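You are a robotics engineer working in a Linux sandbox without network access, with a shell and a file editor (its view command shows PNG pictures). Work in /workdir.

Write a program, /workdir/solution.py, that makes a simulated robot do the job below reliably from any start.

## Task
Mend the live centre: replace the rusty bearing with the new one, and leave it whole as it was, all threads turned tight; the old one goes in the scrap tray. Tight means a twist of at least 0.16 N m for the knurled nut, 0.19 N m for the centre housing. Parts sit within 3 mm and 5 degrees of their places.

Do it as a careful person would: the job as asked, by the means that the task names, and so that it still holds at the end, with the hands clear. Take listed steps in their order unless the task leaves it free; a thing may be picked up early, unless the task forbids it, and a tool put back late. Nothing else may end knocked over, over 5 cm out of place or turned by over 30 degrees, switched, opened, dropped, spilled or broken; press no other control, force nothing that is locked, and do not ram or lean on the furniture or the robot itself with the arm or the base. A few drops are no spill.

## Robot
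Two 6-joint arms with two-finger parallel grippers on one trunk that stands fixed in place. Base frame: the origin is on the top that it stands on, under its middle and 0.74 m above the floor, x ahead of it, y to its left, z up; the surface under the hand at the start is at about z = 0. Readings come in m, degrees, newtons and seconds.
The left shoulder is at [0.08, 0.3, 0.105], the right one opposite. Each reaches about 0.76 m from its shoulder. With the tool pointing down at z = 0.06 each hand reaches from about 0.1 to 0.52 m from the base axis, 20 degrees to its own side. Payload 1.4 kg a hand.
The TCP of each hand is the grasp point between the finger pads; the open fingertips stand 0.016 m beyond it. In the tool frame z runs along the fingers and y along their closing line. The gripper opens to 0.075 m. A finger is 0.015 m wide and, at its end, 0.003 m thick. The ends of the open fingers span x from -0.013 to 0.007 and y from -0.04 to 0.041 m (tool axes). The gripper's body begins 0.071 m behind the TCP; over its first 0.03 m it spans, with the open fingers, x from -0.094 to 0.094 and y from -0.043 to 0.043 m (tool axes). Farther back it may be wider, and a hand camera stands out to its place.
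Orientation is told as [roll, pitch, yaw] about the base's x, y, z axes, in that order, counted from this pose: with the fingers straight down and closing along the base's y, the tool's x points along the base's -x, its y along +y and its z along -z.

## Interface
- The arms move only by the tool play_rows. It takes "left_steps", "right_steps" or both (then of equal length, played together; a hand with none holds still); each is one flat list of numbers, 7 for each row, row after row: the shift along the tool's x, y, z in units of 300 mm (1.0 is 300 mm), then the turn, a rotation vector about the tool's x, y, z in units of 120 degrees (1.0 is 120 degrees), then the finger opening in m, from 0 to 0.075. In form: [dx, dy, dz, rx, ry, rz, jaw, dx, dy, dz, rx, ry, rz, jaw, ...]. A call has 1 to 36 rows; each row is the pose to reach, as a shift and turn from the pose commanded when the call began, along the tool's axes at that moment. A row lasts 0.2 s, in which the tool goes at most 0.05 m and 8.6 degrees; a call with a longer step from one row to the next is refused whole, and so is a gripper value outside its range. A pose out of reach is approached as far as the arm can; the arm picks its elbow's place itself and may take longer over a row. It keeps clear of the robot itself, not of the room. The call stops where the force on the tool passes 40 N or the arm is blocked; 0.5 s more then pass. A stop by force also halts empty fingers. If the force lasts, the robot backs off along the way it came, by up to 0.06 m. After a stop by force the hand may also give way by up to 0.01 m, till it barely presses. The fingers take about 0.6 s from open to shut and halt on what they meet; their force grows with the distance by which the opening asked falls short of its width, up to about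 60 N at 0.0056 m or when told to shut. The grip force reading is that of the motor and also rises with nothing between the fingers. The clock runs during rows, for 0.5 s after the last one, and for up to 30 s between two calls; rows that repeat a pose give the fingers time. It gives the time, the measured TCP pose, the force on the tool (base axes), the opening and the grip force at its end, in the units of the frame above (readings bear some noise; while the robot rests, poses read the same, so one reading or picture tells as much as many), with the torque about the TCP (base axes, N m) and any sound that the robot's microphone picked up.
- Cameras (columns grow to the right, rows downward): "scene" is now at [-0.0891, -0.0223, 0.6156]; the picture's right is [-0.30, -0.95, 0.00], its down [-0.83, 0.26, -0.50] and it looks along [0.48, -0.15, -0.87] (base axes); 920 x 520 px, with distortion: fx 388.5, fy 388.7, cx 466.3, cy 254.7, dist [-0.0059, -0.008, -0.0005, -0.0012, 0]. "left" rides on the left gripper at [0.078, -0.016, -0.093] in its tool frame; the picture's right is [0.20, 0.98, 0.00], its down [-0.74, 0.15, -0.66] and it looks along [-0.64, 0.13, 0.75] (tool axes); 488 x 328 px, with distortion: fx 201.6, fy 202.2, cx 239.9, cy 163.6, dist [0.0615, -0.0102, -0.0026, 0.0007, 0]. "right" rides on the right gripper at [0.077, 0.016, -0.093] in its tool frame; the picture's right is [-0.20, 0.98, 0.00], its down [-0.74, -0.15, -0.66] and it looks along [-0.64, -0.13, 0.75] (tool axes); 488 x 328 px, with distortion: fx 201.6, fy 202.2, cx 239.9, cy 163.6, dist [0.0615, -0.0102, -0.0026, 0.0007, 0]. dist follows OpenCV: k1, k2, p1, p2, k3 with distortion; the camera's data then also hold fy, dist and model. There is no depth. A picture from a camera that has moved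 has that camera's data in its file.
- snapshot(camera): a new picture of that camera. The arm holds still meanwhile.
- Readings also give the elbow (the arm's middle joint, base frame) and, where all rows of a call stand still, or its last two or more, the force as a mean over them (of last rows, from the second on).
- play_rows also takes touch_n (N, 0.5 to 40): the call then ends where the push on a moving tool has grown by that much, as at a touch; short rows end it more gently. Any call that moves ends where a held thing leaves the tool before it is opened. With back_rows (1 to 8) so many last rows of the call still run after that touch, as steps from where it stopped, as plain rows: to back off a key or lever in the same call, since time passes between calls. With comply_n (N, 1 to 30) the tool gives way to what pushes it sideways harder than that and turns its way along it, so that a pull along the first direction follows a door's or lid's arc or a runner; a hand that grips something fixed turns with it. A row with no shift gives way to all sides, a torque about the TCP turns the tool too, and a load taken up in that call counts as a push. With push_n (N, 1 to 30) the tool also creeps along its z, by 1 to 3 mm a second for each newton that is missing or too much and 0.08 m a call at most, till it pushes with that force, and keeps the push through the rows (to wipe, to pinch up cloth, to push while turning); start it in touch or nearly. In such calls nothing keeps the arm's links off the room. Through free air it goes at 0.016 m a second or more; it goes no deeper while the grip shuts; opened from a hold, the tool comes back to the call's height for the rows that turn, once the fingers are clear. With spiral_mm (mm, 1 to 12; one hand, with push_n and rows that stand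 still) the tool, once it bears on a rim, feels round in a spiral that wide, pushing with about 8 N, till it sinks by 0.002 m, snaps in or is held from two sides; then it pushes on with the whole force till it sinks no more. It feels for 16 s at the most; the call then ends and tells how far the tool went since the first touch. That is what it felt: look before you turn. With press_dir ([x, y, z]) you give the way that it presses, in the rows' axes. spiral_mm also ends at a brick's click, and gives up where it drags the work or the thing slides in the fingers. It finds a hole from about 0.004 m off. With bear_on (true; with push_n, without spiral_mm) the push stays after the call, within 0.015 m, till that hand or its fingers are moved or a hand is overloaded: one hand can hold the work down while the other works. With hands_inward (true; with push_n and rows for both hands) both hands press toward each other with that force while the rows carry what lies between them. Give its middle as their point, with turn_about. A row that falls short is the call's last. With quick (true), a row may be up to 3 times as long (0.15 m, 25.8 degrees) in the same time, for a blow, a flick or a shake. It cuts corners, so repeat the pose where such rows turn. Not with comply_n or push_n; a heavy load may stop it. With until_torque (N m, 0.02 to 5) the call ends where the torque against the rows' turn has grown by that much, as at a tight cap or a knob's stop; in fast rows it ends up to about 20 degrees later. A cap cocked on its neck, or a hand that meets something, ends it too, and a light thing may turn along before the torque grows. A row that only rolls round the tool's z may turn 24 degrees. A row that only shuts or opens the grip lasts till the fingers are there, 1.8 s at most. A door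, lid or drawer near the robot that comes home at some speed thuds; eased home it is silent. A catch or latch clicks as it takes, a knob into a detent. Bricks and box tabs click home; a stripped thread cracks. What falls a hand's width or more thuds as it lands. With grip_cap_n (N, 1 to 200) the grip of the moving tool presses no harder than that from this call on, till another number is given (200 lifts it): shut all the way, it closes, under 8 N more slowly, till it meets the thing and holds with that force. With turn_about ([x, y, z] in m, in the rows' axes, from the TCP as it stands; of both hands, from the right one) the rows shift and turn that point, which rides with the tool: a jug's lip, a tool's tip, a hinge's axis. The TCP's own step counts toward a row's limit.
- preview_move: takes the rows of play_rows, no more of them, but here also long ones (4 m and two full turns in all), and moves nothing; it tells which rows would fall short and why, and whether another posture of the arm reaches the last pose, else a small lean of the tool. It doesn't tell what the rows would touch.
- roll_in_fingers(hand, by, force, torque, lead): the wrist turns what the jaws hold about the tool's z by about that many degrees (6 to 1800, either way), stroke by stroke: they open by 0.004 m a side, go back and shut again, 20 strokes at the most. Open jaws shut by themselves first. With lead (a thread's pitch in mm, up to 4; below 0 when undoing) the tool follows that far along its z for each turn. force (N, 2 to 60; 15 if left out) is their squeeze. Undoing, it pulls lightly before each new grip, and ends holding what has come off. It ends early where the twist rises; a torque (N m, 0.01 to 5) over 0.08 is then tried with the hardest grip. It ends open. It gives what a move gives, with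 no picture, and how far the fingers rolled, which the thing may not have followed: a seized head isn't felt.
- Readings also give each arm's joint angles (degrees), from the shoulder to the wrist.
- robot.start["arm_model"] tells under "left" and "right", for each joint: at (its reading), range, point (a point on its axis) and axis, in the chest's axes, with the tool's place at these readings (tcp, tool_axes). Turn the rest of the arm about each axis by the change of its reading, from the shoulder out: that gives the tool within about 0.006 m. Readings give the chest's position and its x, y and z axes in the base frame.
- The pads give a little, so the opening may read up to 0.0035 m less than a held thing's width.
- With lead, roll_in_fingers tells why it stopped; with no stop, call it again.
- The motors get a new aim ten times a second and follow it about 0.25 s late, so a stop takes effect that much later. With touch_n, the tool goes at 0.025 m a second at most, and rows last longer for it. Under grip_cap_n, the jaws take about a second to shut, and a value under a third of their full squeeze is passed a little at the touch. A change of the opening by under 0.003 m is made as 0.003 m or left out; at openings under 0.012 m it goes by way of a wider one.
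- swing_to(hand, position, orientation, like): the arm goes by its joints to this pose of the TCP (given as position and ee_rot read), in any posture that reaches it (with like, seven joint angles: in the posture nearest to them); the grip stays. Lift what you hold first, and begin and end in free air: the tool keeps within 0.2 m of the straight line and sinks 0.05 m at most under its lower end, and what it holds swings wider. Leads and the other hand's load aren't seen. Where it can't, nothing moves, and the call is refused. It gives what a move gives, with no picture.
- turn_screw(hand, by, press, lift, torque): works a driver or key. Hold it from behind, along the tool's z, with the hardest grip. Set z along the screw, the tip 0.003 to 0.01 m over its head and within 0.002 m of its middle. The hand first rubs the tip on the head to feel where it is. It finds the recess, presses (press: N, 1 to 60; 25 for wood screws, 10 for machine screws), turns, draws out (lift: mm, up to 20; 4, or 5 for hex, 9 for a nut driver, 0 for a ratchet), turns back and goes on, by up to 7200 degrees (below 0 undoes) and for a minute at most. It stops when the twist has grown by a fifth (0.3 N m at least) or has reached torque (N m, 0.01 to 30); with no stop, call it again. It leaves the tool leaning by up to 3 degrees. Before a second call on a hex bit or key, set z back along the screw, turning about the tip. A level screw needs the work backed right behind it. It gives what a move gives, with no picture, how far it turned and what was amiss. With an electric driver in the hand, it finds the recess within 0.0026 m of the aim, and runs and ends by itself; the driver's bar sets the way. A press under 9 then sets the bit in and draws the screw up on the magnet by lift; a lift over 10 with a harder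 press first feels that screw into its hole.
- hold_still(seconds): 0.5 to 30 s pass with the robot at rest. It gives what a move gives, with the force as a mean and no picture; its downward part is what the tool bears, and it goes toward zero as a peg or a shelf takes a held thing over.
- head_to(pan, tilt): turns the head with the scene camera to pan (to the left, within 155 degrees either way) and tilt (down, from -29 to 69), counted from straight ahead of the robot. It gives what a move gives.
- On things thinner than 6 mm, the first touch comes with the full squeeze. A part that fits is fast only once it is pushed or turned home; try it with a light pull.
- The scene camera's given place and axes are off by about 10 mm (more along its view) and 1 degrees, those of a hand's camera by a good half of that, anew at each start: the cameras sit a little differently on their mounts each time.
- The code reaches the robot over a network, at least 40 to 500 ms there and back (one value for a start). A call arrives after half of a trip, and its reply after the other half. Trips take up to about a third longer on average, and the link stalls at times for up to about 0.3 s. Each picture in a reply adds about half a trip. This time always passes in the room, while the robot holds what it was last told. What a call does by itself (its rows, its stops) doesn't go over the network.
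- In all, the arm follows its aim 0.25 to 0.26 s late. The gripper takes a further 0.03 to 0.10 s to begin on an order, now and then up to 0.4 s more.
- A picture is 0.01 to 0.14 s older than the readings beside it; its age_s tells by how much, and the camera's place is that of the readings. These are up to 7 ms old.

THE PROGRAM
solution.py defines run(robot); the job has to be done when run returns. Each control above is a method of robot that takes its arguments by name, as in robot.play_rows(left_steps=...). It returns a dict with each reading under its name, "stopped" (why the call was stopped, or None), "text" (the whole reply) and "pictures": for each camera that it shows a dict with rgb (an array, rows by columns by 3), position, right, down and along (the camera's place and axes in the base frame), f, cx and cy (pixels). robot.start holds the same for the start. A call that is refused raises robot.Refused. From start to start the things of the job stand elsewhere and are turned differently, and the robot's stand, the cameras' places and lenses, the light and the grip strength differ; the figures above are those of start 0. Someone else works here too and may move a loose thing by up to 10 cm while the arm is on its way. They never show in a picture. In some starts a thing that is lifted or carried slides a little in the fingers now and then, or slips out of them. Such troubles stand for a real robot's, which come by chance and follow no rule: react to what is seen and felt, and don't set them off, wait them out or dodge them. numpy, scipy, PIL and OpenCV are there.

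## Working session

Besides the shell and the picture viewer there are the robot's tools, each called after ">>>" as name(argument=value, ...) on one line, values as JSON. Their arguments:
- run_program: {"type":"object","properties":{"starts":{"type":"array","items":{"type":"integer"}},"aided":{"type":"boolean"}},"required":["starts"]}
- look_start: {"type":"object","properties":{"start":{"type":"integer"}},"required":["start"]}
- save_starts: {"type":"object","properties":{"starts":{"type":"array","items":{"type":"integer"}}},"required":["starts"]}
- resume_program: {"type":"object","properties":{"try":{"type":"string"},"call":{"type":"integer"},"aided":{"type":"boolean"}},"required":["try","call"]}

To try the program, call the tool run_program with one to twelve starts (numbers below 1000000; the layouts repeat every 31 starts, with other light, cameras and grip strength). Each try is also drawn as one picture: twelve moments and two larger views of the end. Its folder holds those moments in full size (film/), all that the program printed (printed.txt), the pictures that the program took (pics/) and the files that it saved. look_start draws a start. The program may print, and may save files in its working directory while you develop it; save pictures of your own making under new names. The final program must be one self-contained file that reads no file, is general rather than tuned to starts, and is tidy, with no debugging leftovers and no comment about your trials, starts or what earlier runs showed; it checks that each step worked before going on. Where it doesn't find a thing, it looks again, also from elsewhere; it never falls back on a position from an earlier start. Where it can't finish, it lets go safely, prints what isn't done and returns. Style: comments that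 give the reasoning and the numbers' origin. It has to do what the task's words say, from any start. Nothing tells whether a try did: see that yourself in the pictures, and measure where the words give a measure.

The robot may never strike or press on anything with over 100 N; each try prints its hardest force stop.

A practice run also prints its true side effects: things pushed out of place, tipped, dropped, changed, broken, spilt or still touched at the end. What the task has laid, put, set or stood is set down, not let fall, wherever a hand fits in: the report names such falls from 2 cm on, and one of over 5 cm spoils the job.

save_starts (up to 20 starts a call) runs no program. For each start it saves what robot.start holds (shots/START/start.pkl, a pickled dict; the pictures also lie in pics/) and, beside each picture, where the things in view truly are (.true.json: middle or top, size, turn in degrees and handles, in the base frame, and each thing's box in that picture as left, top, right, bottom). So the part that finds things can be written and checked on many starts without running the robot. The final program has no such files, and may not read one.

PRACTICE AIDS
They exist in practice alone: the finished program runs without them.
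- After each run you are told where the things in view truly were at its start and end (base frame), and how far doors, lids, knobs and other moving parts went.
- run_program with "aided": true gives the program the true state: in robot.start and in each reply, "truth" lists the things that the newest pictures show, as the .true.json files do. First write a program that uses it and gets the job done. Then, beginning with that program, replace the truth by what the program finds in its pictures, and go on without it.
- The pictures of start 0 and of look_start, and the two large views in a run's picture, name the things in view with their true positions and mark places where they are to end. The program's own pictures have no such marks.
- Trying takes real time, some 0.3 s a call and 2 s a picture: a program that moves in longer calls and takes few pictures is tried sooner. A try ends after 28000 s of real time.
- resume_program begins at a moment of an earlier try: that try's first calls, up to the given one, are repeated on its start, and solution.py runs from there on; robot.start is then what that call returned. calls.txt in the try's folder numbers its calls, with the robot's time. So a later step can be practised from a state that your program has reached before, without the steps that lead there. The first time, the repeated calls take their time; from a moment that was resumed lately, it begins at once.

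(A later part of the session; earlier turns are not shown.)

```bash
cd /workdir; cat dev/src/a_geometry.py dev/src/b_arm.py
```

```text
"""Mend the live centre: strip it down to the rusty bearing, swap that, and build it up again.

The head camera lays out the table.  One arm does the job, steered by its hand camera: each look
at the fixture corrects the arm's joint offsets, and each loose part is looked at before it is
taken.  Lengths are in m, angles in degrees, unless a comment says otherwise.  A "pose" is
[x, y, z, yaw, tilt] of the TCP; a positive tilt leans the fingers away from the hand camera.
"""
from contextlib import suppress
from dataclasses import dataclass

import cv2
import numpy as np
from scipy.spatial import KDTree
from scipy.spatial.transform import Rotation

UP = np.array([0.0, 0.0, 1.0])
TOOL_DOWN = np.diag([-1.0, 1.0, -1.0])      # the tool's axes where ee_rot reads zero
RANDOM = np.random.default_rng(0)


class Trouble(Exception):
    """A step did not work out."""


class Missed(Trouble):
    """The fingers shut on less than the part."""


# ---------------------------------------------------------------- geometry

def sind(a):
    return np.sin(np.radians(a))


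def cosd(a):
    return np.cos(np.radians(a))


def atand(y, x):
    return np.degrees(np.arctan2(y, x))


def wrap(a):
    return (a + 180) % 360 - 180


def norm(v):
    return np.linalg.norm(v, axis=-1)


def stack(*columns):
    return np.stack(np.broadcast_arrays(*columns), -1).astype(float)


def lattice(*axes):
    """All combinations of the given values, one to a row."""
    return stack(*np.meshgrid(*axes, indexing="ij")).reshape(-1, len(axes))


def about(axis, angle):
    """Rotation matrices about x (0), y (1) or z (2)."""
    i, j = (axis + 1) % 3, (axis + 2) % 3
    R = np.zeros(np.shape(angle) + (3, 3))
    R[..., axis, axis] = 1
    R[..., i, i] = R[..., j, j] = cosd(angle)
    R[..., j, i] = sind(angle)
    R[..., i, j] = -sind(angle)
    return R


def frame(p, R=np.eye(3)):
    M = np.zeros(np.broadcast_shapes(np.shape(p)[:-1], R.shape[:-2]) + (4, 4))
    M[..., :3, :3], M[..., :3, 3], M[..., 3, 3] = R, p, 1
    return M


def inverse(M):
    return np.linalg.inv(M)


def apply(M, points):
    return points @ np.swapaxes(M[..., :3, :3], -1, -2) + M[..., None, :3, 3]


def nudge(x):
    """The frame of a shift and a rotation vector (radians)."""
    return frame(x[..., :3], Rotation.from_rotvec(x[..., 3:]).as_matrix())


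def nudge_of(M):
    return np.concatenate([M[..., :3, 3], Rotation.from_matrix(M[..., :3, :3]).as_rotvec()], -1)


def tool_frame(pose):
    return frame(pose[..., :3], about(2, pose[..., 3]) @ about(1, -pose[..., 4]) @ TOOL_DOWN)


def pose_of(M):
    return np.r_[M[:3, 3], atand(-M[0, 1], M[1, 1]), atand(-M[2, 0], -M[2, 2])]


def moved(pose, by=(0, 0, 0), yaw=0):
    return pose + np.r_[by, yaw, 0]


class Chain:
    """Closed-form kinematics of one arm, from robot.start["arm_model"].

    Joints 2 to 4 bend in the upright plane that joint 1 turns; 5 and 6 cross in the wrist.
    The left arm's angles are mirrored so that one set of formulas serves both.
    """
    REAL = [0, 1, 3, 4, 5, 6]               # the third of the seven readings is no joint
    MIDDLE = np.array([0, 0, 0, 0, 90, 0])

    def __init__(self, model, chest):
        points = np.array(model["point"])[self.REAL] + chest
        axes = np.array(model["axis"])[self.REAL]
        self.sign = np.where([1, 0, 0, 0, 1, 1], axes[0, 2], 1)
        self.limits = np.sort(self.mirror(np.array(model["range"])[self.REAL].T), 0)
        wrist = points[5] + axes[5] * ((points[4] - points[5]) @ axes[5])
        self.base = np.r_[points[0, :2], points[1, 2]]
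        self.out = norm(points[1] - self.base)
        self.links = norm(np.diff([*points[1:4], wrist], axis=0))
        at = self.mirror(np.array(model["at"])[self.REAL])
        forearm = points[3] - points[2]
        self.crook = at[1] + at[2] - atand(norm(forearm[:2]), forearm[2])
        self.hand = np.array(model["tool_axes"]) @ (np.array(model["tcp"]) + chest - wrist)

    def mirror(self, q):
        return (q - self.MIDDLE) * self.sign + self.MIDDLE

    def skeleton(self, q):
        """Shoulder, elbow, end of the forearm and wrist."""
        lean = np.cumsum(q[..., 1:4], -1) - [0, self.crook, 0]
        sums = np.triu(np.ones((4, 4)))[1:] * self.links[:, None]
        r = self.out + sind(lean) @ sums
        return self.base + stack(r * cosd(q[..., :1]), r * sind(q[..., :1]), cosd(lean) @ sums)

    def forward(self, q):
        R = (about(2, q[..., 0]) @ about(1, q[..., 1:4].sum(-1) - 180) @ about(0, 90 - q[..., 4])
             @ about(2, -q[..., 5]) @ TOOL_DOWN)
        return frame(self.skeleton(q)[..., 3, :] + R @ self.hand, R)

    def joints(self, M):
        """The elbow-up angles for these tool frames; a stretched arm where they are too far."""
        upper, fore, last = self.links
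        wrist = M[..., :3, 3] - M[..., :3, :3] @ self.hand - self.base
        turn = atand(wrist[..., 1], wrist[..., 0])
        R = about(2, -turn) @ M[..., :3, :3] @ TOOL_DOWN
        lean = 180 + atand(R[..., 0, 2], R[..., 2, 2])
        r = norm(wrist[..., :2]) - self.out - last * sind(lean)
        z = wrist[..., 2] - last * cosd(lean)
        bend = np.degrees(np.arccos(np.clip((r * r + z * z - upper ** 2 - fore ** 2) / (2 * upper * fore), -1, 1)))
        shoulder = atand(r, z) - atand(fore * sind(bend), upper + fore * cosd(bend))
        return stack(turn, shoulder, bend + self.crook, lean - shoulder - bend - self.crook,
                     90 + np.degrees(np.arcsin(R[..., 1, 2])), -atand(R[..., 1, 0], R[..., 1, 1]))
from a_geometry import *


# ---------------------------------------------------------------- one arm

class Arm:
    """Moves one arm along poses, making up for its soft joints.

    The tool truly is where it would be with `error` added to the model: six joint offsets, a shift
    of the base and two tilts of it.  Each look at the fixture improves that estimate, as in a
    Kalman filter with the mean `steady` and the covariance `doubt`.
    """
    # A joint gives way by its torque over STIFFNESS (N m / rad), and friction leaves it short of
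    # its aim by SHORTFALL (going up, going down).  Both are ratios of aims to readings.
    STIFFNESS = np.array([80, 80, 80, 10, 10, 10.0])
    SHORTFALL = np.array([[0.55, 1.1, 0.9, 1.25, 1.0, 1.05], [-0.55, -1.3, -1.0, -1.15, -1.0, -1.05]])
    PLAY = np.array([0.27, 0.07, 0.03, 0.13, 0.15, 0.15])   # a link trails its motor so far, by the hand camera
    # The usual error and its spread: "2 to 6 degrees" in all, most of it in the light wrist.
    USUAL = np.array([0, 0.4, 0.4, 0, -0.6, 0, 0, 0, 0, -0.2, -0.8])
    SPREAD = np.array([0.6, 0.7, 0.7, 2.6, 1.4, 3.2, 0.03, 0.03, 0.03, 0.35, 0.35])
    DRIFT = np.array([0.15, 0.2, 0.2, 0.35, 0.3, 0.5, 0.0003, 0.0003, 0.0003, 0.02, 0.02])    # from look to look
    SHY = np.array([[1.0], [-1.0]])         # an aim right at a joint's end counts as out of reach
    SPAN = 0.053                            # the opening round the widest ring

    def __init__(self, robot, side):
        self.robot, self.side = robot, side
        self.chain = Chain(robot.start["arm_model"][side], np.array(robot.start["chest position"]))
        self.base = self.chain.base[:2]
        self.error, self.steady, self.doubt, self.calibrated = self.USUAL, self.USUAL, np.diag(self.SPREAD ** 2), False
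        self.trust_middle()
        self.shortfall = self.SHORTFALL.copy()
        self.berth, self.barred = 0.0, []   # more room to its own body, and the poses that taught it
        self.span = self.SPAN               # the opening that its room is reckoned with
        self.whim = 0.0                     # the yaw it prefers, counted from its own line
        self.load = 0.0                     # weight in the fingers, N
        self.held = self.grasp = None       # the part in the fingers, and its frame in the tool's
        self.taken = self.pinch = None      # that frame as it was taken; the opening when it was last seen
        self.at_shaft = False               # what it holds is round the shaft or right over it
        self.camera = self.told_camera = None   # the camera's frame in the tool's: true, and as told
        self.camera_share = 0.0             # how much of the fingers' outline bears that out
        self.table = None                   # the table's colour in that camera
        self.aim, self.adrift = None, True  # the commanded joint angles; whether they are only a guess
        self.read(robot.start)
        self.jaw = min(self.opening, 0.075)

    def read(self, reply):
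        def reading(name):
            return np.array(reply[f"{self.side}_{name}"], float)
        R = Rotation.from_euler("xyz", reading("ee_rot"), degrees=True).as_matrix() @ TOOL_DOWN
        # The angles and the pose are rounded separately, so their mean is finer than either.
        self.take_in((self.chain.mirror(reading("joint angles")[Chain.REAL]) + self.chain.joints(frame(reading("position"), R))) / 2)
        self.opening, self.stopped = float(reading("opening")), reply.get("stopped") or ""

    def take_in(self, motors):
        self.q = motors if self.aim is None else motors - self.PLAY * np.tanh((self.aim - motors) / 0.4)

    def footing(self, error):
        foot = frame(np.r_[self.base, 0])
        return foot @ frame(error[..., 6:9], about(0, error[..., 9]) @ about(1, error[..., 10])) @ inverse(foot)

    def placed(self, readings, error):
        """The tool's true frames at these readings."""
        return self.footing(error) @ self.chain.forward(readings + error[..., :6])

    def trust_middle(self):
        """In the middle of its reach the hand is only "some millimetres" off, so the errors cancel there."""
        middle = np.r_[self.base + [0.34, 0], 0.12, 0, 0]
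        steps = np.r_[np.zeros((1, 11)), np.diag(0.01 * self.SPREAD)]
        off = self.placed(self.chain.joints(tool_frame(middle)), self.steady + steps)[:, :3, 3] - middle[:3]
        slopes = (off[1:] - off[0]).T / (0.01 * self.SPREAD)
        gain = self.doubt @ slopes.T @ np.linalg.inv(slopes @ self.doubt @ slopes.T + 0.003 ** 2 * np.eye(3))
        self.error = self.steady = self.steady + gain @ ([-0.001, 0, 0.002] - off[0])
        self.doubt = self.doubt - gain @ slopes @ self.doubt

    def learn(self, error, before, after):
        """Takes in the error that a look gave, with its covariances before and after the look."""
        gain = self.doubt @ np.linalg.inv(before)
        self.steady, self.doubt = self.steady + gain @ (error - self.steady), self.doubt - gain @ (before - after) @ gain.T
        self.error, self.calibrated = error, True

    @property
    def tool(self):
        return self.placed(self.q, self.error)

    @property
    def pose(self):
        return pose_of(self.tool)

    def bearing_to(self, point):
        return atand(point[..., 1] - self.base[1], point[..., 0] - self.base[0])

    def joints(self, poses):
        """The readings at these poses.  Up high joint 4 runs out, and the tool leans outward as it must."""
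        M = inverse(self.footing(self.error)) @ tool_frame(poses)
        for _ in range(6):
            q = self.chain.joints(M) - self.error[:6]
            excess = np.clip(q[..., 3] - self.chain.limits[1, 3] + 2.5, 0, 25)
            if excess.max() < 0.3:
                break
            M[..., :3, :3] = about(2, q[..., 0]) @ about(1, -excess) @ about(2, -q[..., 0]) @ M[..., :3, :3]
        return q

    def sag(self, q, load):
        z = self.chain.forward(q + np.r_[np.zeros((1, 6)), 0.01 * np.eye(6)])[:, 2, 3]
        return np.degrees(load * (z[1:] - z[0]) / np.radians(0.01) / self.STIFFNESS)

    def play(self, aims, jaws, **options):
        """Sends joint aims as rows; tells whether they ran to their end."""
        M = self.chain.forward(np.r_[[self.aim], aims])
        steps = nudge_of(inverse(M[:-1]) @ M[1:])
        # Quick rows may be 0.15 m and 25.8 degrees long; a row that is split comes out a little longer.
        sizes = np.maximum(norm(steps[:, :3]) / 0.12, norm(steps[:, 3:]) / np.radians(25))
        parts = np.where(sizes < 1, 1, 1.3 * sizes + 1).astype(int)
        aims = np.vstack([np.linspace(a, b, n + 1)[1:] for a, b, n in zip([self.aim, *aims], aims, parts)])
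        jaws = np.repeat(np.broadcast_to(jaws, len(parts)), parts)
        for first in range(0, len(aims), 36):
            some = slice(first, first + 36)
            rows = nudge_of(inverse(self.chain.forward(self.aim)) @ self.chain.forward(aims[some]))
            rows = np.c_[rows[:, :3] / 0.3, rows[:, 3:] / np.radians(120), jaws[some]]
            reply = self.robot.play_rows(**{self.side + "_steps": rows.ravel().tolist()}, quick=True, **options)
            done = not (reply["stopped"] or "as far as the arm can" in reply["text"])
            self.aim, self.jaw = aims[some][-1] if done else None, jaws[some][-1]
            self.read(reply)
            if not done:
                self.load *= "left the tool" not in self.stopped
                if "would meet" in reply["text"]:
                    self.balk(aims[-1])
                return False
        return True

    def balk(self, aim):
        """The robot keeps wider of its own body than was reckoned; such a pose is avoided from now on."""
        self.berth = min(self.berth + 0.003, 0.009)
        self.barred.append(pose_of(self.placed(aim, self.error)))
        if norm(self.pose[:3] - self.barred[-1][:3]) > 0.02:     # an aim leads the hand by up to 1 cm
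            raise Trouble("the arm would meet the robot's own body")

    def anchor(self):
        """Rows count from the commanded pose; this makes it known by commanding the present one."""
        self.aim = np.clip(self.q + self.sag(self.q, self.load), *self.chain.limits + self.SHY)
        M, like = self.chain.forward(self.aim), np.zeros(7)
        like[Chain.REAL] = self.chain.mirror(self.aim)
        angles = Rotation.from_matrix(M[:3, :3] @ TOOL_DOWN).as_euler("xyz", degrees=True)
        try:
            self.read(self.robot.swing_to(hand=self.side, position=M[:3, 3].tolist(),
                                          orientation=angles.tolist(), like=like.tolist()))
            self.adrift = False
        except self.robot.Refused:          # too near its own body: right to a degree until the next move
            self.adrift = True

    def follow(self, poses, **options):
        return self.steer(self.joints(np.array(poses)), **options)

    def steer(self, goals, jaw=None, rest=0, load=None, learn=0.0, **options):
        """One row to a set of angles, and `rest` more at the last; each joint is led by its shortfall."""
        def band(q, weight):                # friction grows with the load on shoulder and elbow
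            return self.shortfall + np.outer([0.4, -0.4], np.abs(self.sag(q, weight)) * [0, 1, 1, 0, 0, 0])
        if self.aim is None or self.adrift:
            self.anchor()
        load = self.load if load is None else load
        lead = np.clip(self.aim - self.q - self.sag(self.q, self.load), *band(self.q, self.load)[::-1])
        last, way, aims = self.q.copy(), np.zeros(6), []
        for q in goals:
            going = np.abs(q - last) > 0.06
            way[going], last[going] = np.sign(q - last)[going], q[going]
            up, down = band(q, load)
            aims.append(q + np.select([way > 0, way < 0], [up, down], lead) + self.sag(q, load))
        self.load = load
        aims = np.clip(aims, *self.chain.limits + self.SHY)
        # The fingers move in rows of their own, which last until they are there.
        rows = [(self.aim, self.jaw)]
        for aim, opening in zip(aims, np.broadcast_to(self.jaw if jaw is None else jaw, len(aims))):
            rows += [(rows[-1][0], opening)] * int(abs(opening - rows[-1][1]) > 1e-4) + [(aim, opening)]
        done = self.play(*map(np.array, zip(*rows[1:], *rows[-1:] * rest)), **options)
        if done and learn:
            for j in np.flatnonzero(way):
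                self.shortfall[int(way[j] < 0), j] += learn * np.clip(goals[-1, j] - self.q[j], -0.8, 0.8)
            self.shortfall = np.clip(self.shortfall, self.SHORTFALL - 1.2, self.SHORTFALL + 1.2)
        return done

    def line(self, pose, step=0.02, **options):
        here = self.pose
        change = pose - here
        change[3] = wrap(change[3])
        n = int(max(norm(change[:3]) / step, norm(change[3:]) / 12)) + 1
        shares = np.r_[np.arange(1, n), [n - 0.25] * (n > 1), n] / n    # a short last row ends gently
        return self.follow(here + shares[:, None] * change, **options)

    def settle(self, pose, within=0.002):
        """Goes to a pose in free air; the joints stick and slip, so it may take a few goes."""
        for _ in range(3):
            if norm(self.pose[:3] - pose[:3]) > within:
                self.line(pose, rest=2, learn=0.3)

    def plumb(self, point, target, beyond):
        """Lowers a point of the tool through a target just below it, to within about 0.6 mm.

        Only the light wrist joints aim, always arriving from the same side.  Then only the shoulder
        moves, which near its own height goes straight down, while friction holds all the others.
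        """
        wrist, shoulder, usual = np.array([0, 0, 0, 1, 1, 0]), np.array([0, 1, 0, 0, 0, 0]), self.shortfall.copy()
        for tries_left in range(5, -1, -1):
            at = apply(self.placed(self.q + np.r_[np.zeros((1, 6)), 0.01 * np.eye(6)], self.error), point[None])[:, 0]
            slopes = (at[1:] - at[0]).T / 0.01
            turn = np.linalg.pinv(slopes * (wrist + shoulder)) @ (target - at[0])
            say("  plumb miss", (slopes @ (turn * wrist) * 1000)[:2], "over", round((at[0, 2] - target[2]) * 1000, 1))  #DEV
            if norm(slopes @ (turn * wrist)) < 0.0006 or not tries_left:
                break
            self.steer(self.q + wrist * (turn.clip(-2.5, 2.5) - [[1.5], [1.5], [0.4], [0]]), rest=1, learn=0.7)
        check_held(self)  #DEV
        self.steer(self.q + shoulder * (turn - beyond / slopes[2, 1]) * np.linspace(0, 1, 5)[1:, None], rest=1)
        self.shortfall = usual

    def touch_down(self, pose, beyond=0.014):
        """Lowers to a pose and on until something bears the hand; gives the height over the pose."""
        for depth in np.arange(0.005, beyond, 0.004):
            self.line(moved(pose, -depth * UP), step=0.008, rest=1)
            over = self.pose[2] - pose[2]
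            if over + depth > 0.003:        # in free air the hand ends within 2 mm of its aim
                break
        say(f"  touch: over {over*1000:.1f} depth {depth*1000:.0f} side {(self.pose-pose)[:2]*1000}")  #DEV
        return over

    def grip(self, jaw, **options):
        """Stops pushing, then moves the fingers."""
        self.follow([self.pose] * 2, jaw=[self.jaw, jaw], **options)

    def shut_on(self, part, force):
        self.grip(0.0, grip_cap_n=force)
        if not self.has(part):
            raise (Missed if self.opening < part.width else Trouble)(f"the fingers shut to {self.opening * 1000:.0f} mm, which is not its width")

    def has(self, part, slid=False):
        """The pads give by about 1 mm; a tapered part gets narrower as it slides out."""
        return self.jaw == 0 and -0.002 - slid * part.taper < self.opening + 0.001 - part.width < 0.002

    @property
    def held_at(self):
        return (self.tool @ self.grasp)[:3, 3]
```

```bash
cd /workdir; cat dev/src/d_vision.py; grep -n "=== centre housing: mount" runs/044_start72/out.txt | head -3; ls runs/044_start72 runs/044_start72/views | head -30
```

```text
from c_space import *


# ---------------------------------------------------------------- seeing

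# What an outline point expects: any change, a darker or a lighter inside, bare table outside,
# or the thing's own hue inside.
ANY, DARK, LIGHT, TABLE, HUE = 0, 1, -1, 2, 3
# A tint is the log of a colour over the table's, as lightness, red against blue, and green.
# Taken so, it is the same under every light and colour cast.
TINT_AXES = np.array([[1 / 3, 1 / 3, 1 / 3], [1, 0, -1], [-0.5, 1, -0.5]], np.float32)


def likeness(tints, tint, slack):
    return np.exp(-0.5 * (((tints - np.float32(tint)) / np.float32(slack)) ** 2).sum(-1))


class View:
    """A picture with the frame of its camera."""

    def __init__(self, picture):
        axes, _, turn = np.linalg.svd(np.array([picture[k] for k in ("right", "down", "along")], float).T)
        self.frame = frame(np.array(picture["position"], float), axes @ turn)
        self.focal = np.array([picture["f"], picture.get("fy", picture["f"])])
        self.centre = np.array([picture["cx"], picture["cy"]])
        self.lens = picture.get("dist", [0] * 5)
        self.rgb = cv2.GaussianBlur(picture["rgb"].astype(np.float32), (0, 0), 0.6)
        self.tints = np.log(cv2.GaussianBlur(self.rgb, (0, 0), 0.6) + 8) @ TINT_AXES.T
        self.layers = np.dstack([self.tints, np.zeros_like(self.tints[..., 0])])    # fourth: is it table?
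        self.open = np.ones(self.rgb.shape[:2], np.float32)                         # 0 behind the hand

    @property
    def gap(self):
        """How many pixels beside a ring's edge its colours are taken; from the head's height it shows smaller."""
        return 1.5 if self.frame[2, 3] > 0.5 else 2.5

    def pixels(self, points):
        """Where points of the camera's frame show."""
        depth = np.maximum(points[..., 2], 1e-3)
        x, y = points[..., 0] / depth, points[..., 1] / depth
        k1, k2, p1, p2, k3 = self.lens
        r = np.minimum(x * x + y * y, 3)
        gain = 1 + r * (k1 + r * (k2 + r * k3))
        return stack(x * gain + 2 * p1 * x * y + p2 * (r + 2 * x * x),
                     y * gain + 2 * p2 * x * y + p1 * (r + 2 * y * y)) * self.focal + self.centre

    def project(self, points):
        return self.pixels(apply(inverse(self.frame), points))

    def sample(self, image, pixels):
        flat = pixels.reshape(-1, 2).astype(np.float32)
        rows = np.resize(flat, (len(flat) // 1000 + 1, 1000, 2))    # remap wants a picture's shape
        values = cv2.remap(image, rows, None, cv2.INTER_LINEAR, borderMode=cv2.BORDER_CONSTANT)
        return values.reshape(-1, *image.shape[2:])[:len(flat)].reshape(pixels.shape[:-1] + image.shape[2:])

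    def shows(self, pixels):
        return self.sample(cv2.erode(self.open, np.ones((5, 5)), borderValue=0), pixels) > 0.5

    def hide(self, points):
        """Marks the hull of these points of the camera's frame as hidden."""
        cv2.fillConvexPoly(self.open, cv2.convexHull(self.pixels(points).clip(-4e3, 4e3).astype(np.int32)), 0)

    def learn_table(self, points, usual=None):
        """Takes the table's colour from points of which most lie on it; too few leave the usual one."""
        pixels = self.project(points)
        pixels = pixels[self.shows(pixels)][:150]
        self.table = np.median(self.sample(self.tints, pixels), 0) if len(pixels) > 15 or usual is None else usual
        self.layers[..., :3] = self.tints - self.table
        self.layers[..., 3] = likeness(self.layers[..., :3], (-0.15, -0.01, 0), (0.55, 0.10, 0.055))

    def outline(self, placed, edges):
        """The pixels of outline points and their outward normals in the picture."""
        at, along, out = (self.pixels(apply(placed, edges[:, :3] + 1e-4 * step))
                          for step in (0, edges[:, 3:6], edges[:, 6:9]))
        normal = (along - at)[..., ::-1] * [1, -1]
        normal *= (np.sign(((out - at) * normal).sum(-1)) / (norm(normal) + 1e-12))[..., None]
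        return at, normal

    def nearest_edges(self, at, normal, kind, hue, reach):
        """How many pixels along each normal the best edge lies, and how strong it is."""
        t = np.arange(-reach - 1, reach + 1.01, 0.5)
        line, beside = at[:, None] + normal[:, None] * t[:, None], (normal[:, ::-1] * [1, -1])[:, None]
        profile = sum(self.sample(self.rgb, line + k * beside) for k in (-1, 0, 1)) / 3
        slope, t, kind = profile[:, 2:] - profile[:, :-2], t[2:-2], kind[:, None]
        rise = np.select([np.abs(kind) == 1, kind == HUE], [kind * slope.mean(-1), -slope @ (hue @ TINT_AXES)], np.sqrt((slope ** 2).mean(-1)))
        before, peak, after = rise[:, :-2], rise[:, 1:-1], rise[:, 2:]
        merit = np.sqrt(np.maximum(peak, 0)) * np.exp(-(t / reach) ** 2) * (peak >= before) * (peak > after)
        best = np.arange(len(at)), merit.argmax(1)
        shift = t[best[1]] + 0.25 * (before - after)[best] / np.minimum((before - 2 * peak + after)[best], -1e-6)
        found = (merit[best] > 0) & (peak[best] > 2.5)                  # grain stays below 2.5 grey levels
        return np.where(found, shift, 0), np.where(found, peak[best], 0)


def straight(a, b, out, n, kind, margin=0.08):
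    """Outline points, as rows of place, direction, outward direction and kind."""
    a, b = np.array(a, float), np.array(b, float)
    return np.c_[a + (b - a) * np.linspace(margin, 1 - margin, n)[:, None], np.tile([*(b - a) / norm(b - a), *out, kind], (n, 1))]


def circle(radius, z, n, first=0, last=None):
    angles = np.linspace(first, first + 360 - 360 / n if last is None else last, n)
    return stack(radius * cosd(angles), radius * sind(angles), z)


def arc(radius, z, first, last, n, kind, out=(1, 0)):
    radial = circle(1, 0, n, first, last)
    return np.c_[radial * radius + z * UP, np.cross(UP, radial), radial * out[0] + UP * out[1], np.full(n, kind)]


def flanks(eye, radius, bottom, top, n, kind, taper=0.0):
    angle = np.degrees(np.arccos(radius / max(norm(eye[:2]), radius)))
    return np.vstack([straight(e * radius + UP * bottom, e * (radius - taper) + UP * top, e, n, kind)
                      for e in circle(1, 0, 2, -angle, angle)])


def box_outline(eye, half, top, bottom, n, kind):
    """Against its ground a box shows the lower edges of its near sides and the upper of the others."""
    sides = []
    for k, out in enumerate(circle(1, 0, 4)):
        middle = out * half[k % 2] + UP * (bottom if eye @ out > half[k % 2] else top)
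        along = np.cross(UP, out) * half[1 - k % 2]
        sides.append(straight(middle - along, middle + along, out, n, kind))
    return np.vstack(sides)


def unhidden(edges, eye, blocks):
    rays = edges[:, None, :3] + (eye - edges[:, None, :3]) * np.linspace(0.02, 0.6, 30)[:, None]
    return edges[distances(rays, blocks).min((1, 2)) > 0]


@dataclass
class Shape:
    """How a thing looks: its outline as seen from an eye point, and spots of a known tint."""
    outline: callable
    spots: np.ndarray = None
    tint: tuple = (0, 0, 0)
    slack: tuple = (0.5, 0.3, 0.15)
    round: bool = False

    @property
    def hue(self):
        return np.r_[0, self.tint[1:]] / max(norm(self.tint[1:]), 1e-6)

    def facing(self, placed):
        """A round thing's frame is turned so that its x points to the camera."""
        if not self.round:
            return placed
        eye = -(placed[..., None, :3, 3] @ placed[..., :3, :3])[..., 0, :]
        return placed @ frame(np.zeros(3), about(2, atand(eye[..., 1], eye[..., 0])))


@dataclass
class Match:
    values: np.ndarray
    doubt: np.ndarray
    outline: float                          # the share of the outline that lies on an edge
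    contrast: float                         # 1 if all of it parts the colours that it should
    colour: float                           # 1 if all spots have the right tint

    def __str__(self):  #DEV
        return f"[{self.merit:.2f}: o{self.outline:.2f} c{self.contrast:.2f} t{self.colour:.2f}] {np.round(self.values, 4).tolist()}"  #DEV
  #DEV
    @property
    def merit(self):
        return min(self.outline, 1.5 * self.contrast, 2 * self.colour)


def colour_score(view, shape, placed):
    if shape.spots is None:
        return np.ones(placed.shape[:-2])
    pixels = view.pixels(apply(placed, shape.spots))
    shown = view.shows(pixels)
    like = likeness(view.sample(view.layers, pixels)[..., :3], shape.tint, shape.slack)
    return (like * shown).sum(-1) / np.maximum(shown.sum(-1), len(shape.spots) / 2)


def contrast_score(view, shape, edges, placed, gap):
    at, normal = view.outline(placed, edges)
    step = view.sample(view.layers, at + gap * normal) - view.sample(view.layers, at - gap * normal)
    kind, shown = edges[:, 9], view.shows(at)
    score = np.select([kind == TABLE, kind == ANY, kind == HUE],
                      [step[..., 3] / 0.8, norm(step[..., :3]) / 0.5, -step[..., :3] @ shape.hue / (0.55 * norm(shape.tint[1:]) + 1e-6)],
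                      kind * step[..., 0] / 0.5)
    return (score.clip(-1, 1) * shown).sum(-1) / np.maximum(shown.sum(-1), len(edges) / 2)


def match(view, shape, place, guess, doubt, gap=3.0, tries=600):
    """Fits a shape to the picture; place(values) gives its frames in the camera's.

    A random search within the doubt (a covariance, or deviations) finds it to a pixel or two;
    least squares on the nearest edges, weighed against the guess, then settles it.
    """
    doubt = np.diag(np.square(doubt)) if np.ndim(doubt) == 1 else doubt
    values, trust, root = np.array(guess, float), np.linalg.inv(doubt), np.linalg.cholesky(doubt)

    def edges_at(values):
        return shape.outline(inverse(shape.facing(place(values)))[:3, 3])

    for scale, share in ((1.3, 1), (0.5, 0.8), (0.2, 0.6)):
        some = values + scale * RANDOM.normal(size=(int(tries * share ** 2), len(values))) @ root.T
        some[0] = values
        placed = shape.facing(place(some))
        score = contrast_score(view, shape, edges_at(values), placed, max(gap * share, 1.3)) + 0.5 * colour_score(view, shape, placed)
        values = some[np.argmax(score - 0.006 * ((some - guess) @ trust * (some - guess)).sum(1))]
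    for reach in (gap + 0.5, gap, 2, 1.5, 1.5):
        edges = edges_at(values)
        at, normal = view.outline(shape.facing(place(values)), edges)
        shown = view.shows(at)
        shift, strength = view.nearest_edges(at, normal, edges[:, 9], shape.hue, reach)
        # Neighbours err alike, so an outline counts as 40 points good to half a pixel.
        weight = shown * np.minimum(strength / 10, 1) / (1 + (shift / (0.25 * reach + 0.1)) ** 2) * 40 / len(edges) / 0.25
        steps = 1e-3 * np.sqrt(np.diag(doubt))
        shifted = view.pixels(apply(shape.facing(place(values + np.diag(steps))), edges[:, :3]))
        slopes = ((shifted - at) * normal).sum(-1) / steps[:, None]
        after = np.linalg.inv(slopes * weight @ slopes.T + trust)
        values = values + after @ (slopes * weight @ shift - trust @ (values - guess))
    placed, on_edge = shape.facing(place(values)), (np.abs(shift) < 0.8) & (strength > 0) & shown
    view.drawn = getattr(view, "drawn", []) + [(at[shown], on_edge[shown])]  #DEV
    return Match(values, after, on_edge.sum() / max(shown.sum(), len(edges) / 2),
                 float(contrast_score(view, shape, edges, placed, gap)), float(colour_score(view, shape, placed)))


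def standing(view):
    """place() for things that stand upright at [x, y, z, yaw]."""
    return lambda v: inverse(view.frame) @ frame(v[..., :3], about(2, v[..., 3]))


def sweep(view, shape, places, doubt, gap=2.0, keep=3):
    """The best match among many [x, y, z, yaw]; they are sifted by colour, then by outline."""
    place, edges = standing(view), shape.outline(np.array([0.2 * shape.round, 0, 0.5]))
    ground = edges[edges[:, 9] == TABLE][::3]
    ground = ground[:, :3] + (0.006 + 1.5 * doubt[0]) * ground[:, 6:9] if len(ground) else shape.spots * [2.3, 2.3, 0]

    def sift(some):
        placed = shape.facing(place(some))
        return colour_score(view, shape, placed) * view.sample(view.layers[..., 3], view.pixels(apply(placed, ground))).mean(-1)

    colour = np.concatenate([sift(some) for some in np.array_split(places, len(places) // 20000 + 1)])
    order = np.argsort(-colour)[:2000]
    places = places[order]
    score = contrast_score(view, shape, edges, shape.facing(place(places)), gap + 0.5) + colour[order]
    matches = []
    for _ in range(keep):
        best = places[np.argmax(score)]
        matches.append(match(view, shape, place, best, doubt, gap, tries=300))
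        score[norm(places[:, :2] - best[:2]) < 0.02] = -9
    return max(matches, key=lambda m: m.outline + m.contrast + 2 * m.colour)
1011:=== centre housing: mount
1030:=== centre housing: mount
1084:=== centre housing: mount
runs/044_start72:
calls.txt
film
film.png
log.pkl
out.txt
pics
printed.txt
solution.py
views

runs/044_start72/views:
v000_head.jpg
v006_head.jpg
v008_right.jpg
v011_right.jpg
v057_right.jpg
v066_right.jpg
v073_head.jpg
v076_right.jpg
v131_right.jpg
v137_head.jpg
v140_right.jpg
v144_right.jpg
v149_right.jpg
v155_head.jpg
v158_right.jpg
v163_right.jpg
v169_head.jpg
v172_right.jpg
```

```bash
cd /workdir; n=$(grep -n "=== centre housing: mount" runs/044_start72/out.txt | head -1 | cut -d: -f1); sed -n "$n,\$p" runs/044_start72/out.txt | cut -c1-200 | head -150
```

```text
=== centre housing: mount
  stance yaw_rel 0 tilt 35 room 107
    #472 t=740.0 play_ r n=16 p=[110.2, -600.1, 190.5] e=[-0.9, -32.4, -87.8] F=[0.9, 0.9, 1.2] Tz=-0.02 o=0.0598 g=0.1 
    #473 snapshot right
        T white plug gauge [0.09, -1.02, 0.036] tilt 0 z [0.0, 0.072]
  loose centre housing [0.95: o0.95 c0.84 t0.84] [0.0982, -0.6674, 0.0002, -0.0051, -0.0052] off [-4.77  3.59 -2.24] tint [-0.99  0.   -0.03]
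    #474 t=742.3 play_ r n=8 p=[115.5, -648.7, 110.9] e=[-1.0, -30.5, -85.9] F=[0.8, 1.3, 2.1] Tz=-0.07 o=0.0598 g=0.0 
        T green plug gauge [0.09, -1.08, 0.036] tilt 0 z [0.0, 0.072]
    #475 snapshot right
  loose centre housing [0.96: o0.96 c0.88 t0.88] [0.0985, -0.6706, -0.0009, -0.0046, -0.0078] off [ 0.29 -3.22 -1.08] tint [-1.2  -0.06 -0.03]
    #476 t=743.6 play_ r n=3 p=[114.9, -649.3, 106.4] e=[-1.2, -29.7, -85.8] F=[0.4, 3.3, -2.4] Tz=-0.04 o=0.0598 g=0.1 
    #477 t=744.8 play_ r n=3 p=[113.7, -650.4, 107.7] e=[-0.7, -30.2, -86.1] F=[0.3, -0.8, -2.7] Tz=-0.02 o=0.0598 g=0.1 
    #478 t=746.0 play_ r n=3 p=[116.2, -651.0, 111.5] e=[-1.0, -30.6, -85.5] F=[-0.6, 0.1, -2.2] Tz=0.0 o=0.0598 g=0.1 
    #479 snapshot right
  loose centre housing [0.99: o0.99 c0.90 t0.87] [0.0981, -0.6711, -0.0009, -0.0061, -0.0063] off [-0.32 -0.52 -0.06] tint [-1.18 -0.05 -0.03]
    #480 t=747.5 play_ r n=3 p=[116.4, -650.9, 111.7] e=[-1.3, -30.6, -85.3] F=[-0.5, -1.7, -0.4] Tz=-0.01 o=0.0223 g=55.9 
    #481 t=748.8 play_ r n=6 p=[121.6, -671.2, 192.4] e=[-0.3, -40.8, -86.1] F=[-0.1, 0.7, -1.8] Tz=0.04 o=0.0 g=38.9 ['stopped in row 5 (right hand): the held thing left the tool; the commanded pose 
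        T centre housing [0.095, -0.664, 0.078] tilt 0 z [0.0, 0.156]
PRINT Centre housing: the centre housing slipped out; trying again.
=== centre housing: mount
    #482 t=749.6 swing r n=0 p=[120.8, -670.2, 191.5] e=[-0.3, -40.5, -86.1] F=[-0.1, 0.1, 0.4] Tz=-0.01 o=0.0 g=39.2 
    #483 t=751.0 play_ r n=3 p=[123.2, -671.3, 192.0] e=[-0.6, -40.8, -85.7] F=[-1.1, 0.9, 0.3] Tz=0.01 o=0.012 g=0.0 
PRINT Looking for the centre housing.
    #484 snapshot right
  spy centre housing [0.28: o0.28 c0.28 t0.37] [-0.1034, -0.7616, -0.0011, -0.0] tint [-0.21 -0.21 -0.06]
  rummage centre housing [0.37: o0.37 c0.34 t0.51] [0.0935, -0.7861, -0.0008, -1.618, -0.0446] lean 87
    #485 t=754.7 play_ r n=12 p=[285.1, -300.1, 396.8] e=[2.7, -61.3, -4.3] F=[0.1, -1.2, -2.8] Tz=-0.03 o=0.012 g=0.1 
    #486 t=755.7 head_ r n=0 p=[285.0, -300.0, 396.8] e=[2.7, -61.2, -4.2] F=[0.0, -1.1, -2.2] Tz=-0.04 o=0.012 g=0.1 
    #487 snapshot scene
  feet [1.00: o1.00 c0.97 t1.00] [-0.0035, -0.0029, 0.0005, -0.0, -0.0129, -0.0157]
  spy centre housing [0.34: o0.34 c0.47 t0.85] [0.4326, -0.6622, 0.0004, 0.0] tint [-1.11 -0.19 -0.06]
  rummage centre housing [0.38: o0.38 c0.38 t0.92] [0.1114, 0.3035, 0.001, -1.3934, -0.015] lean 80
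    #488 t=760.5 play_ r n=11 p=[79.5, -608.5, 245.9] e=[2.3, -20.6, -98.8] F=[1.4, 3.2, -3.6] Tz=0.0 o=0.012 g=0.0 
    #489 snapshot right
  spy centre housing [0.23: o0.29 c0.43 t0.12] [-0.049, -0.7658, -0.0002, 0.0] tint [-0.44 -0.65 -0.06]
  rummage centre housing [0.35: o0.35 c0.58 t0.51] [0.231, -0.7451, -0.0011, 0.3408, 1.5319] lean 90
    #490 t=763.2 play_ r n=5 p=[217.2, -611.2, 244.0] e=[1.9, -20.5, -74.6] F=[-1.3, 2.5, -3.2] Tz=-0.04 o=0.012 g=0.2 
    #491 snapshot right
  spy centre housing [0.24: o0.24 c0.21 t0.36] [0.2679, -0.7456, 0.0001, 0.0] tint [-0.68 -0.28 -0.04]
  rummage centre housing [0.33: o0.33 c0.31 t0.64] [0.5176, -0.7619, -0.0004, 1.5605, 0.3762] lean 88
    #492 t=765.9 play_ r n=5 p=[351.8, -612.4, 239.1] e=[22.4, -22.3, -101.9] F=[2.4, -3.3, 2.7] Tz=0.03 o=0.012 g=0.1 
    #493 snapshot right
  spy centre housing [0.16: o0.16 c0.24 t0.23] [0.3508, -0.7572, 0.0003, 0.0] tint [-0.72 -0.65 -0.06]
  rummage centre housing [0.42: o0.42 c0.34 t0.62] [0.5178, -0.748, 0.0039, 0.3247, 1.7312] lean 79
    #494 t=769.7 play_ r n=11 p=[-47.5, -466.8, 248.2] e=[2.7, -22.3, -134.8] F=[0.1, -1.6, 1.6] Tz=-0.04 o=0.012 g=0.0 
    #495 snapshot right
  spy centre housing [0.26: o0.26 c0.41 t0.13] [-0.0665, -0.7406, -0.0, -0.0] tint [-0.51 -0.66 -0.06]
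  rummage centre housing [0.26: o0.26 c0.50 t0.34] [0.027, -0.7574, -0.0004, 0.3383, -1.525] lean 89
    #496 t=773.2 play_ r n=11 p=[347.4, -475.4, 240.4] e=[1.4, -19.8, -40.1] F=[-3.1, 1.8, -3.4] Tz=0.03 o=0.012 g=0.0 
    #497 snapshot right
  spy centre housing [0.38: o0.38 c0.32 t0.34] [0.5176, -0.7203, -0.0004, 0.0] tint [-0.51 -0.2  -0.06]
  rummage centre housing [0.35: o0.37 c0.23 t0.73] [0.5456, -0.7397, -0.0013, 1.4982, 0.5542] lean 88
    #498 t=776.2 play_ r n=6 p=[199.4, -341.4, 242.0] e=[3.5, -27.5, -28.7] F=[0.8, -1.2, 2.0] Tz=0.0 o=0.012 g=0.1 
    #499 snapshot right
  spy centre housing [0.25: o0.25 c0.33 t0.24] [0.4233, -0.6853, -0.0005, -0.0] tint [-0.58 -0.59 -0.05]
  rummage centre housing [0.46: o0.46 c0.41 t0.61] [0.4849, -0.7438, 0.0012, -0.1441, -1.6818] lean 83
    #500 t=779.0 play_ r n=5 p=[345.3, -343.8, 238.4] e=[1.1, -19.3, -17.8] F=[-1.7, -0.1, -2.0] Tz=-0.01 o=0.012 g=0.2 
    #501 snapshot right
  spy centre housing [0.24: o0.24 c0.21 t0.48] [0.5347, -0.2688, 0.0, 0.0] tint [-0.41 -0.14 -0.05]
  rummage centre housing [0.35: o0.35 c0.32 t0.65] [0.5186, -0.7162, -0.0075, 1.5759, 0.4097] lean 87
    #502 t=783.5 play_ r n=14 p=[-33.4, -225.7, 241.5] e=[0.5, -30.3, 139.4] F=[1.1, 1.7, 2.0] Tz=0.05 o=0.012 g=0.1 
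    #503 snapshot right
  spy centre housing [0.22: o0.22 c0.53 t0.43] [-0.1191, 0.2704, -0.0008, -0.0] tint [-1.03 -0.46 -0.06]
  rummage centre housing [0.57: o0.57 c0.61 t0.80] [0.0526, 0.157, 0.0068, 1.9245, 0.1251] lean 70
    #504 t=786.5 play_ r n=7 p=[86.6, -84.2, 241.1] e=[-1.0, -20.7, 80.3] F=[-1.3, -1.6, -1.7] Tz=-0.04 o=0.012 g=0.1 
    #505 snapshot right
  spy centre housing [0.24: o0.24 c0.51 t0.89] [0.055, 0.2194, 0.0008, 0.0] tint [-1.06 -0.2  -0.05]
  rummage centre housing [0.40: o0.40 c0.48 t0.87] [0.0478, 0.4052, 0.0077, -1.1367, 0.7899] lean 79
    #506 t=789.5 play_ r n=5 p=[211.4, -83.4, 240.0] e=[0.9, -19.5, 49.1] F=[-2.3, -1.8, -3.2] Tz=-0.08 o=0.012 g=0.1 
    #507 snapshot right
  spy centre housing [0.21: o0.21 c0.50 t0.52] [0.4191, 0.3745, 0.0004, 0.0] tint [-0.75 -0.29  0.1 ]
  rummage centre housing [0.43: o0.43 c0.31 t0.95] [0.024, 0.3287, 0.0047, -1.1674, 1.1765] lean 85
PRINT Centre housing: the centre housing is not to be found; trying again.
=== centre housing: mount
    #508 t=791.4 play_ r n=2 p=[209.5, -81.0, 239.9] e=[-0.3, -19.7, 49.9] F=[-0.4, -1.7, -3.3] Tz=0.05 o=0.012 g=0.0 
  stance yaw_rel -15 tilt 35 room 32
    #509 t=793.4 play_ r n=5 p=[151.9, -179.7, 231.9] e=[2.3, -23.5, 40.8] F=[1.1, -1.2, 2.0] Tz=0.03 o=0.0598 g=0.1 
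    #510 t=794.8 play_ r n=3 p=[153.3, -179.6, 233.4] e=[-0.4, -25.6, 42.1] F=[1.7, -0.5, 1.1] Tz=0.01 o=0.0499 g=0.0 
    #511 t=795.6 play_ r n=1 p=[153.1, -179.8, 233.9] e=[-0.7, -25.9, 42.5] F=[2.0, 0.0, 1.3] Tz=0.07 o=0.0499 g=0.1 
    #512 t=797.3 play_ r n=6 p=[152.6, -177.5, 163.2] e=[-0.5, -31.0, 42.6] F=[2.0, 0.1, 3.1] Tz=0.09 o=0.0499 g=0.1 
    #513 snapshot right
  mounted centre housing [0.15: o0.19 c0.10 t0.27] [0.1425, -0.1609, 0.0526, -0.0] off [ 2.4  -0.77  1.7 ] tint [-0.11 -0.08  0.  ]
    #514 t=798.6 play_ r n=3 p=[153.6, -176.0, 158.9] e=[-1.6, -29.6, 43.1] F=[0.3, -0.2, 0.8] Tz=0.04 o=0.0499 g=0.1 
    #515 t=800.0 play_ r n=3 p=[153.0, -178.0, 161.8] e=[-0.6, -30.8, 42.8] F=[-1.0, 1.2, 1.6] Tz=-0.09 o=0.0 g=42.8 
    #516 t=801.4 play_ r n=3 p=[153.4, -177.6, 161.8] e=[-1.0, -31.0, 43.6] F=[0.8, -0.7, 1.2] Tz=0.02 o=0.0496 g=0.0 
    #517 t=802.4 play_ r n=2 p=[153.6, -178.5, 161.7] e=[-1.0, -30.8, 43.5] F=[-1.4, 1.2, 2.5] Tz=-0.02 o=0.0496 g=0.0 
    #518 t=803.2 play_ r n=1 p=[154.8, -177.8, 161.9] e=[-0.7, -31.1, 42.1] F=[-0.7, 0.2, 1.1] Tz=0.07 o=0.0496 g=0.0 
    #519 t=804.2 play_ r n=2 p=[153.5, -175.8, 156.5] e=[-1.3, -29.7, 42.7] F=[0.7, -1.2, 1.2] Tz=0.04 o=0.0496 g=0.1 
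    #520 snapshot right
  mounted centre housing [0.21: o0.31 c0.14 t0.35] [0.1413, -0.1619, 0.0562, 0.0] off [ 1.16 -1.85  5.29] tint [-0.3  -0.04 -0.01]
    #521 t=805.9 play_ r n=3 p=[153.7, -176.5, 158.5] e=[-0.5, -30.6, 42.1] F=[-0.5, 0.8, 1.3] Tz=0.0 o=0.0 g=42.8 
PRINT Centre housing: the fingers shut to 0 mm, which is not its width; trying again.
=== centre housing: mount
    #522 t=807.5 play_ r n=3 p=[153.0, -175.3, 158.7] e=[-0.6, -31.1, 42.4] F=[1.6, -1.0, 0.5] Tz=0.08 o=0.055 g=0.2 
    #523 t=808.8 play_ r n=4 p=[152.9, -173.2, 177.6] e=[-1.0, -30.6, 42.7] F=[0.3, -1.3, -3.4] Tz=0.05 o=0.055 g=0.1 
PRINT Looking for the centre housing.
    #524 snapshot right
  spy centre housing [0.47: o0.47 c0.39 t0.93] [0.1073, 0.4157, -0.0001, -0.0] tint [-1.05 -0.19 -0.06]
  rummage centre housing [0.39: o0.39 c0.39 t0.86] [0.0551, 0.1725, -0.0101, -1.6703, -0.1899] lean 84
    #525 t=812.7 play_ r n=9 p=[287.5, -245.1, 389.5] e=[3.5, -59.1, 9.3] F=[-1.2, 1.2, -3.3] Tz=-0.05 o=0.04 g=0.0 
    #526 t=813.7 head_ r n=0 p=[287.3, -245.2, 389.9] e=[3.5, -59.2, 9.4] F=[-0.3, 1.2, -2.0] Tz=-0.03 o=0.04 g=0.1 
    #527 snapshot scene
  feet [1.00: o1.00 c0.97 t1.00] [-0.0035, -0.0028, 0.0005, 0.0002, -0.013, -0.0157]
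  spy centre housing [0.31: o0.31 c0.40 t0.86] [0.4277, -0.6059, 0.0003, 0.0] tint [-0.87 -0.23 -0.06]
  rummage centre housing [0.37: o0.37 c0.37 t0.91] [0.1132, 0.3055, 0.0005, -1.4838, 0.0341] lean 85
    #528 t=817.9 play_ r n=8 p=[211.8, -85.1, 239.7] e=[-2.8, -19.2, 61.8] F=[-0.7, -1.8, -2.3] Tz=-0.01 o=0.04 g=0.0 
    #529 snapshot right
  spy centre housing [0.28: o0.28 c0.43 t0.88] [0.0731, 0.2238, 0.0001, 0.0] tint [-1.09 -0.21 -0.06]
  rummage centre housing [0.42: o0.42 c0.44 t0.93] [0.0385, 0.4314, -0.003, -0.2085, -1.5462] lean 89
    #530 t=820.9 play_ r n=5 p=[84.7, -89.8, 245.2] e=[-3.6, -20.5, 94.2] F=[1.2, 1.2, 3.1] Tz=0.01 o=0.04 g=0.0 
    #531 snapshot right
  spy centre housing [0.29: o0.29 c0.44 t0.90] [0.071, 0.2305, -0.0016, 0.0] tint [-1.04 -0.2  -0.05]
  rummage centre housing [0.49: o0.49 c0.34 t0.94] [0.0559, 0.3774, -0.0003, -0.3316, 1.5202] lean 89
    #532 t=825.0 play_ r n=10 p=[200.2, -344.5, 243.5] e=[-1.6, -27.4, -19.3] F=[0.9, 1.0, 1.2] Tz=-0.05 o=0.04 g=0.0 
    #533 snapshot right
  spy centre housing [0.18: o0.18 c0.32 t0.26] [0.4279, -0.6957, -0.0003, 0.0] tint [-0.62 -0.63 -0.06]
  rummage centre housing [0.35: o0.35 c0.30 t0.62] [0.4889, -0.7129, -0.0012, 1.5323, 0.3697] lean 90
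    #534 t=829.4 play_ r n=13 p=[-25.3, -224.3, 239.6] e=[-5.2, -29.4, 150.5] F=[0.9, 0.8, 1.2] Tz=0.03 o=0.04 g=0.1 
    #535 snapshot right
  spy centre housing [0.35: o0.35 c0.38 t0.43] [-0.1119, 0.2613, -0.0001, 0.0] tint [-0.83 -0.41 -0.07]
  rummage centre housing [0.40: o0.40 c0.41 t0.66] [0.0305, 0.1203, 0.0005, -0.1281, 1.5674] lean 90
    #536 t=833.8 play_ r n=12 p=[214.9, 55.1, 240.2] e=[-2.8, -24.5, 71.8] F=[-1.8, -2.3, -3.0] Tz=-0.02 o=0.04 g=0.1 
    #537 snapshot right
  spy centre housing [0.26: o0.26 c0.53 t0.67] [0.4807, 0.3973, 0.001, -0.0] tint [-1.01 -0.2   0.1 ]
  rummage centre housing [0.34: o0.34 c0.40 t0.95] [0.0168, 0.4302, -0.0007, -1.2316, -0.9684] lean 90
    #538 t=836.7 play_ r n=5 p=[79.5, 50.7, 241.2] e=[-2.9, -20.3, 93.6] F=[0.6, -3.7, -3.0] Tz=-0.02 o=0.04 g=0.1 
    #539 snapshot right
  spy centre housing [0.32: o0.32 c0.37 t0.90] [0.0558, 0.2423, 0.0004, 0.0] tint [-1.03 -0.2  -0.05]
  rummage centre housing [0.41: o0.41 c0.41 t0.95] [0.1189, 0.4171, -0.0015, 0.6557, -1.4486] lean 89
    #540 t=841.1 play_ r n=12 p=[344.0, -347.3, 239.3] e=[-1.7, -19.4, -8.3] F=[-2.2, 1.8, -2.9] Tz=-0.03 o=0.04 g=0.0 
    #541 snapshot right
  spy centre housing [0.25: o0.25 c0.19 t0.51] [0.5269, -0.2552, -0.0002, 0.0] tint [-0.41 -0.14 -0.04]
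  rummage centre housing [0.37: o0.37 c0.29 t0.63] [0.5252, -0.7413, 0.002, 0.2932, -1.679] lean 82
    #542 t=843.9 play_ r n=5 p=[346.1, -478.4, 239.2] e=[-1.8, -19.9, -32.5] F=[-2.2, 1.3, -3.1] Tz=0.02 o=0.04 g=0.1 
    #543 snapshot right
  spy centre housing [0.42: o0.42 c0.42 t0.24] [0.4804, -0.735, 0.0005, -0.0] tint [-0.87 -0.64 -0.06]
  rummage centre housing [0.36: o0.36 c0.31 t0.57] [0.5312, -0.7371, 0.0, 1.4437, 0.3524] lean 85
    #544 t=847.9 play_ r n=11 p=[-46.9, -468.0, 249.3] e=[-1.0, -22.4, -124.0] F=[-0.2, -1.4, 1.9] Tz=-0.03 o=0.04 g=0.1 
    #545 snapshot right
  spy centre housing [0.28: o0.28 c0.42 t0.17] [-0.0655, -0.7381, 0.0003, 0.0] tint [-0.57 -0.65 -0.06]
  rummage centre housing [0.25: o0.25 c0.45 t0.36] [0.0831, -0.7573, -0.0001, 0.4225, -1.5338] lean 89
    #546 t=851.0 play_ r n=9 p=[212.6, -608.7, 244.2] e=[-2.0, -20.6, -62.7] F=[-0.5, 1.6, -2.7] Tz=0.07 o=0.04 g=0.0 
    #547 snapshot right
  spy centre housing [0.24: o0.24 c0.25 t0.31] [0.3872, -0.7448, 0.0006, 0.0] tint [-0.72 -0.39 -0.05]
  rummage centre housing [0.45: o0.45 c0.35 t0.61] [0.0791, -0.7387, -0.0012, 0.104, -1.5721] lean 90
PRINT Centre housing: the centre housing is not to be found; trying again.
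=== centre housing: mount
    #548 t=853.0 play_ r n=2 p=[209.8, -608.8, 244.3] e=[-1.1, -20.6, -63.6] F=[-0.6, 2.7, -3.7] Tz=0.02 o=0.04 g=0.1 
  stance yaw_rel -15 tilt 35 room 32
    #549 t=856.6 play_ r n=14 p=[146.9, -175.2, 230.0] e=[3.3, -23.3, 42.2] F=[1.2, -0.4, 2.0] Tz=0.06 o=0.06 g=0.0 
```

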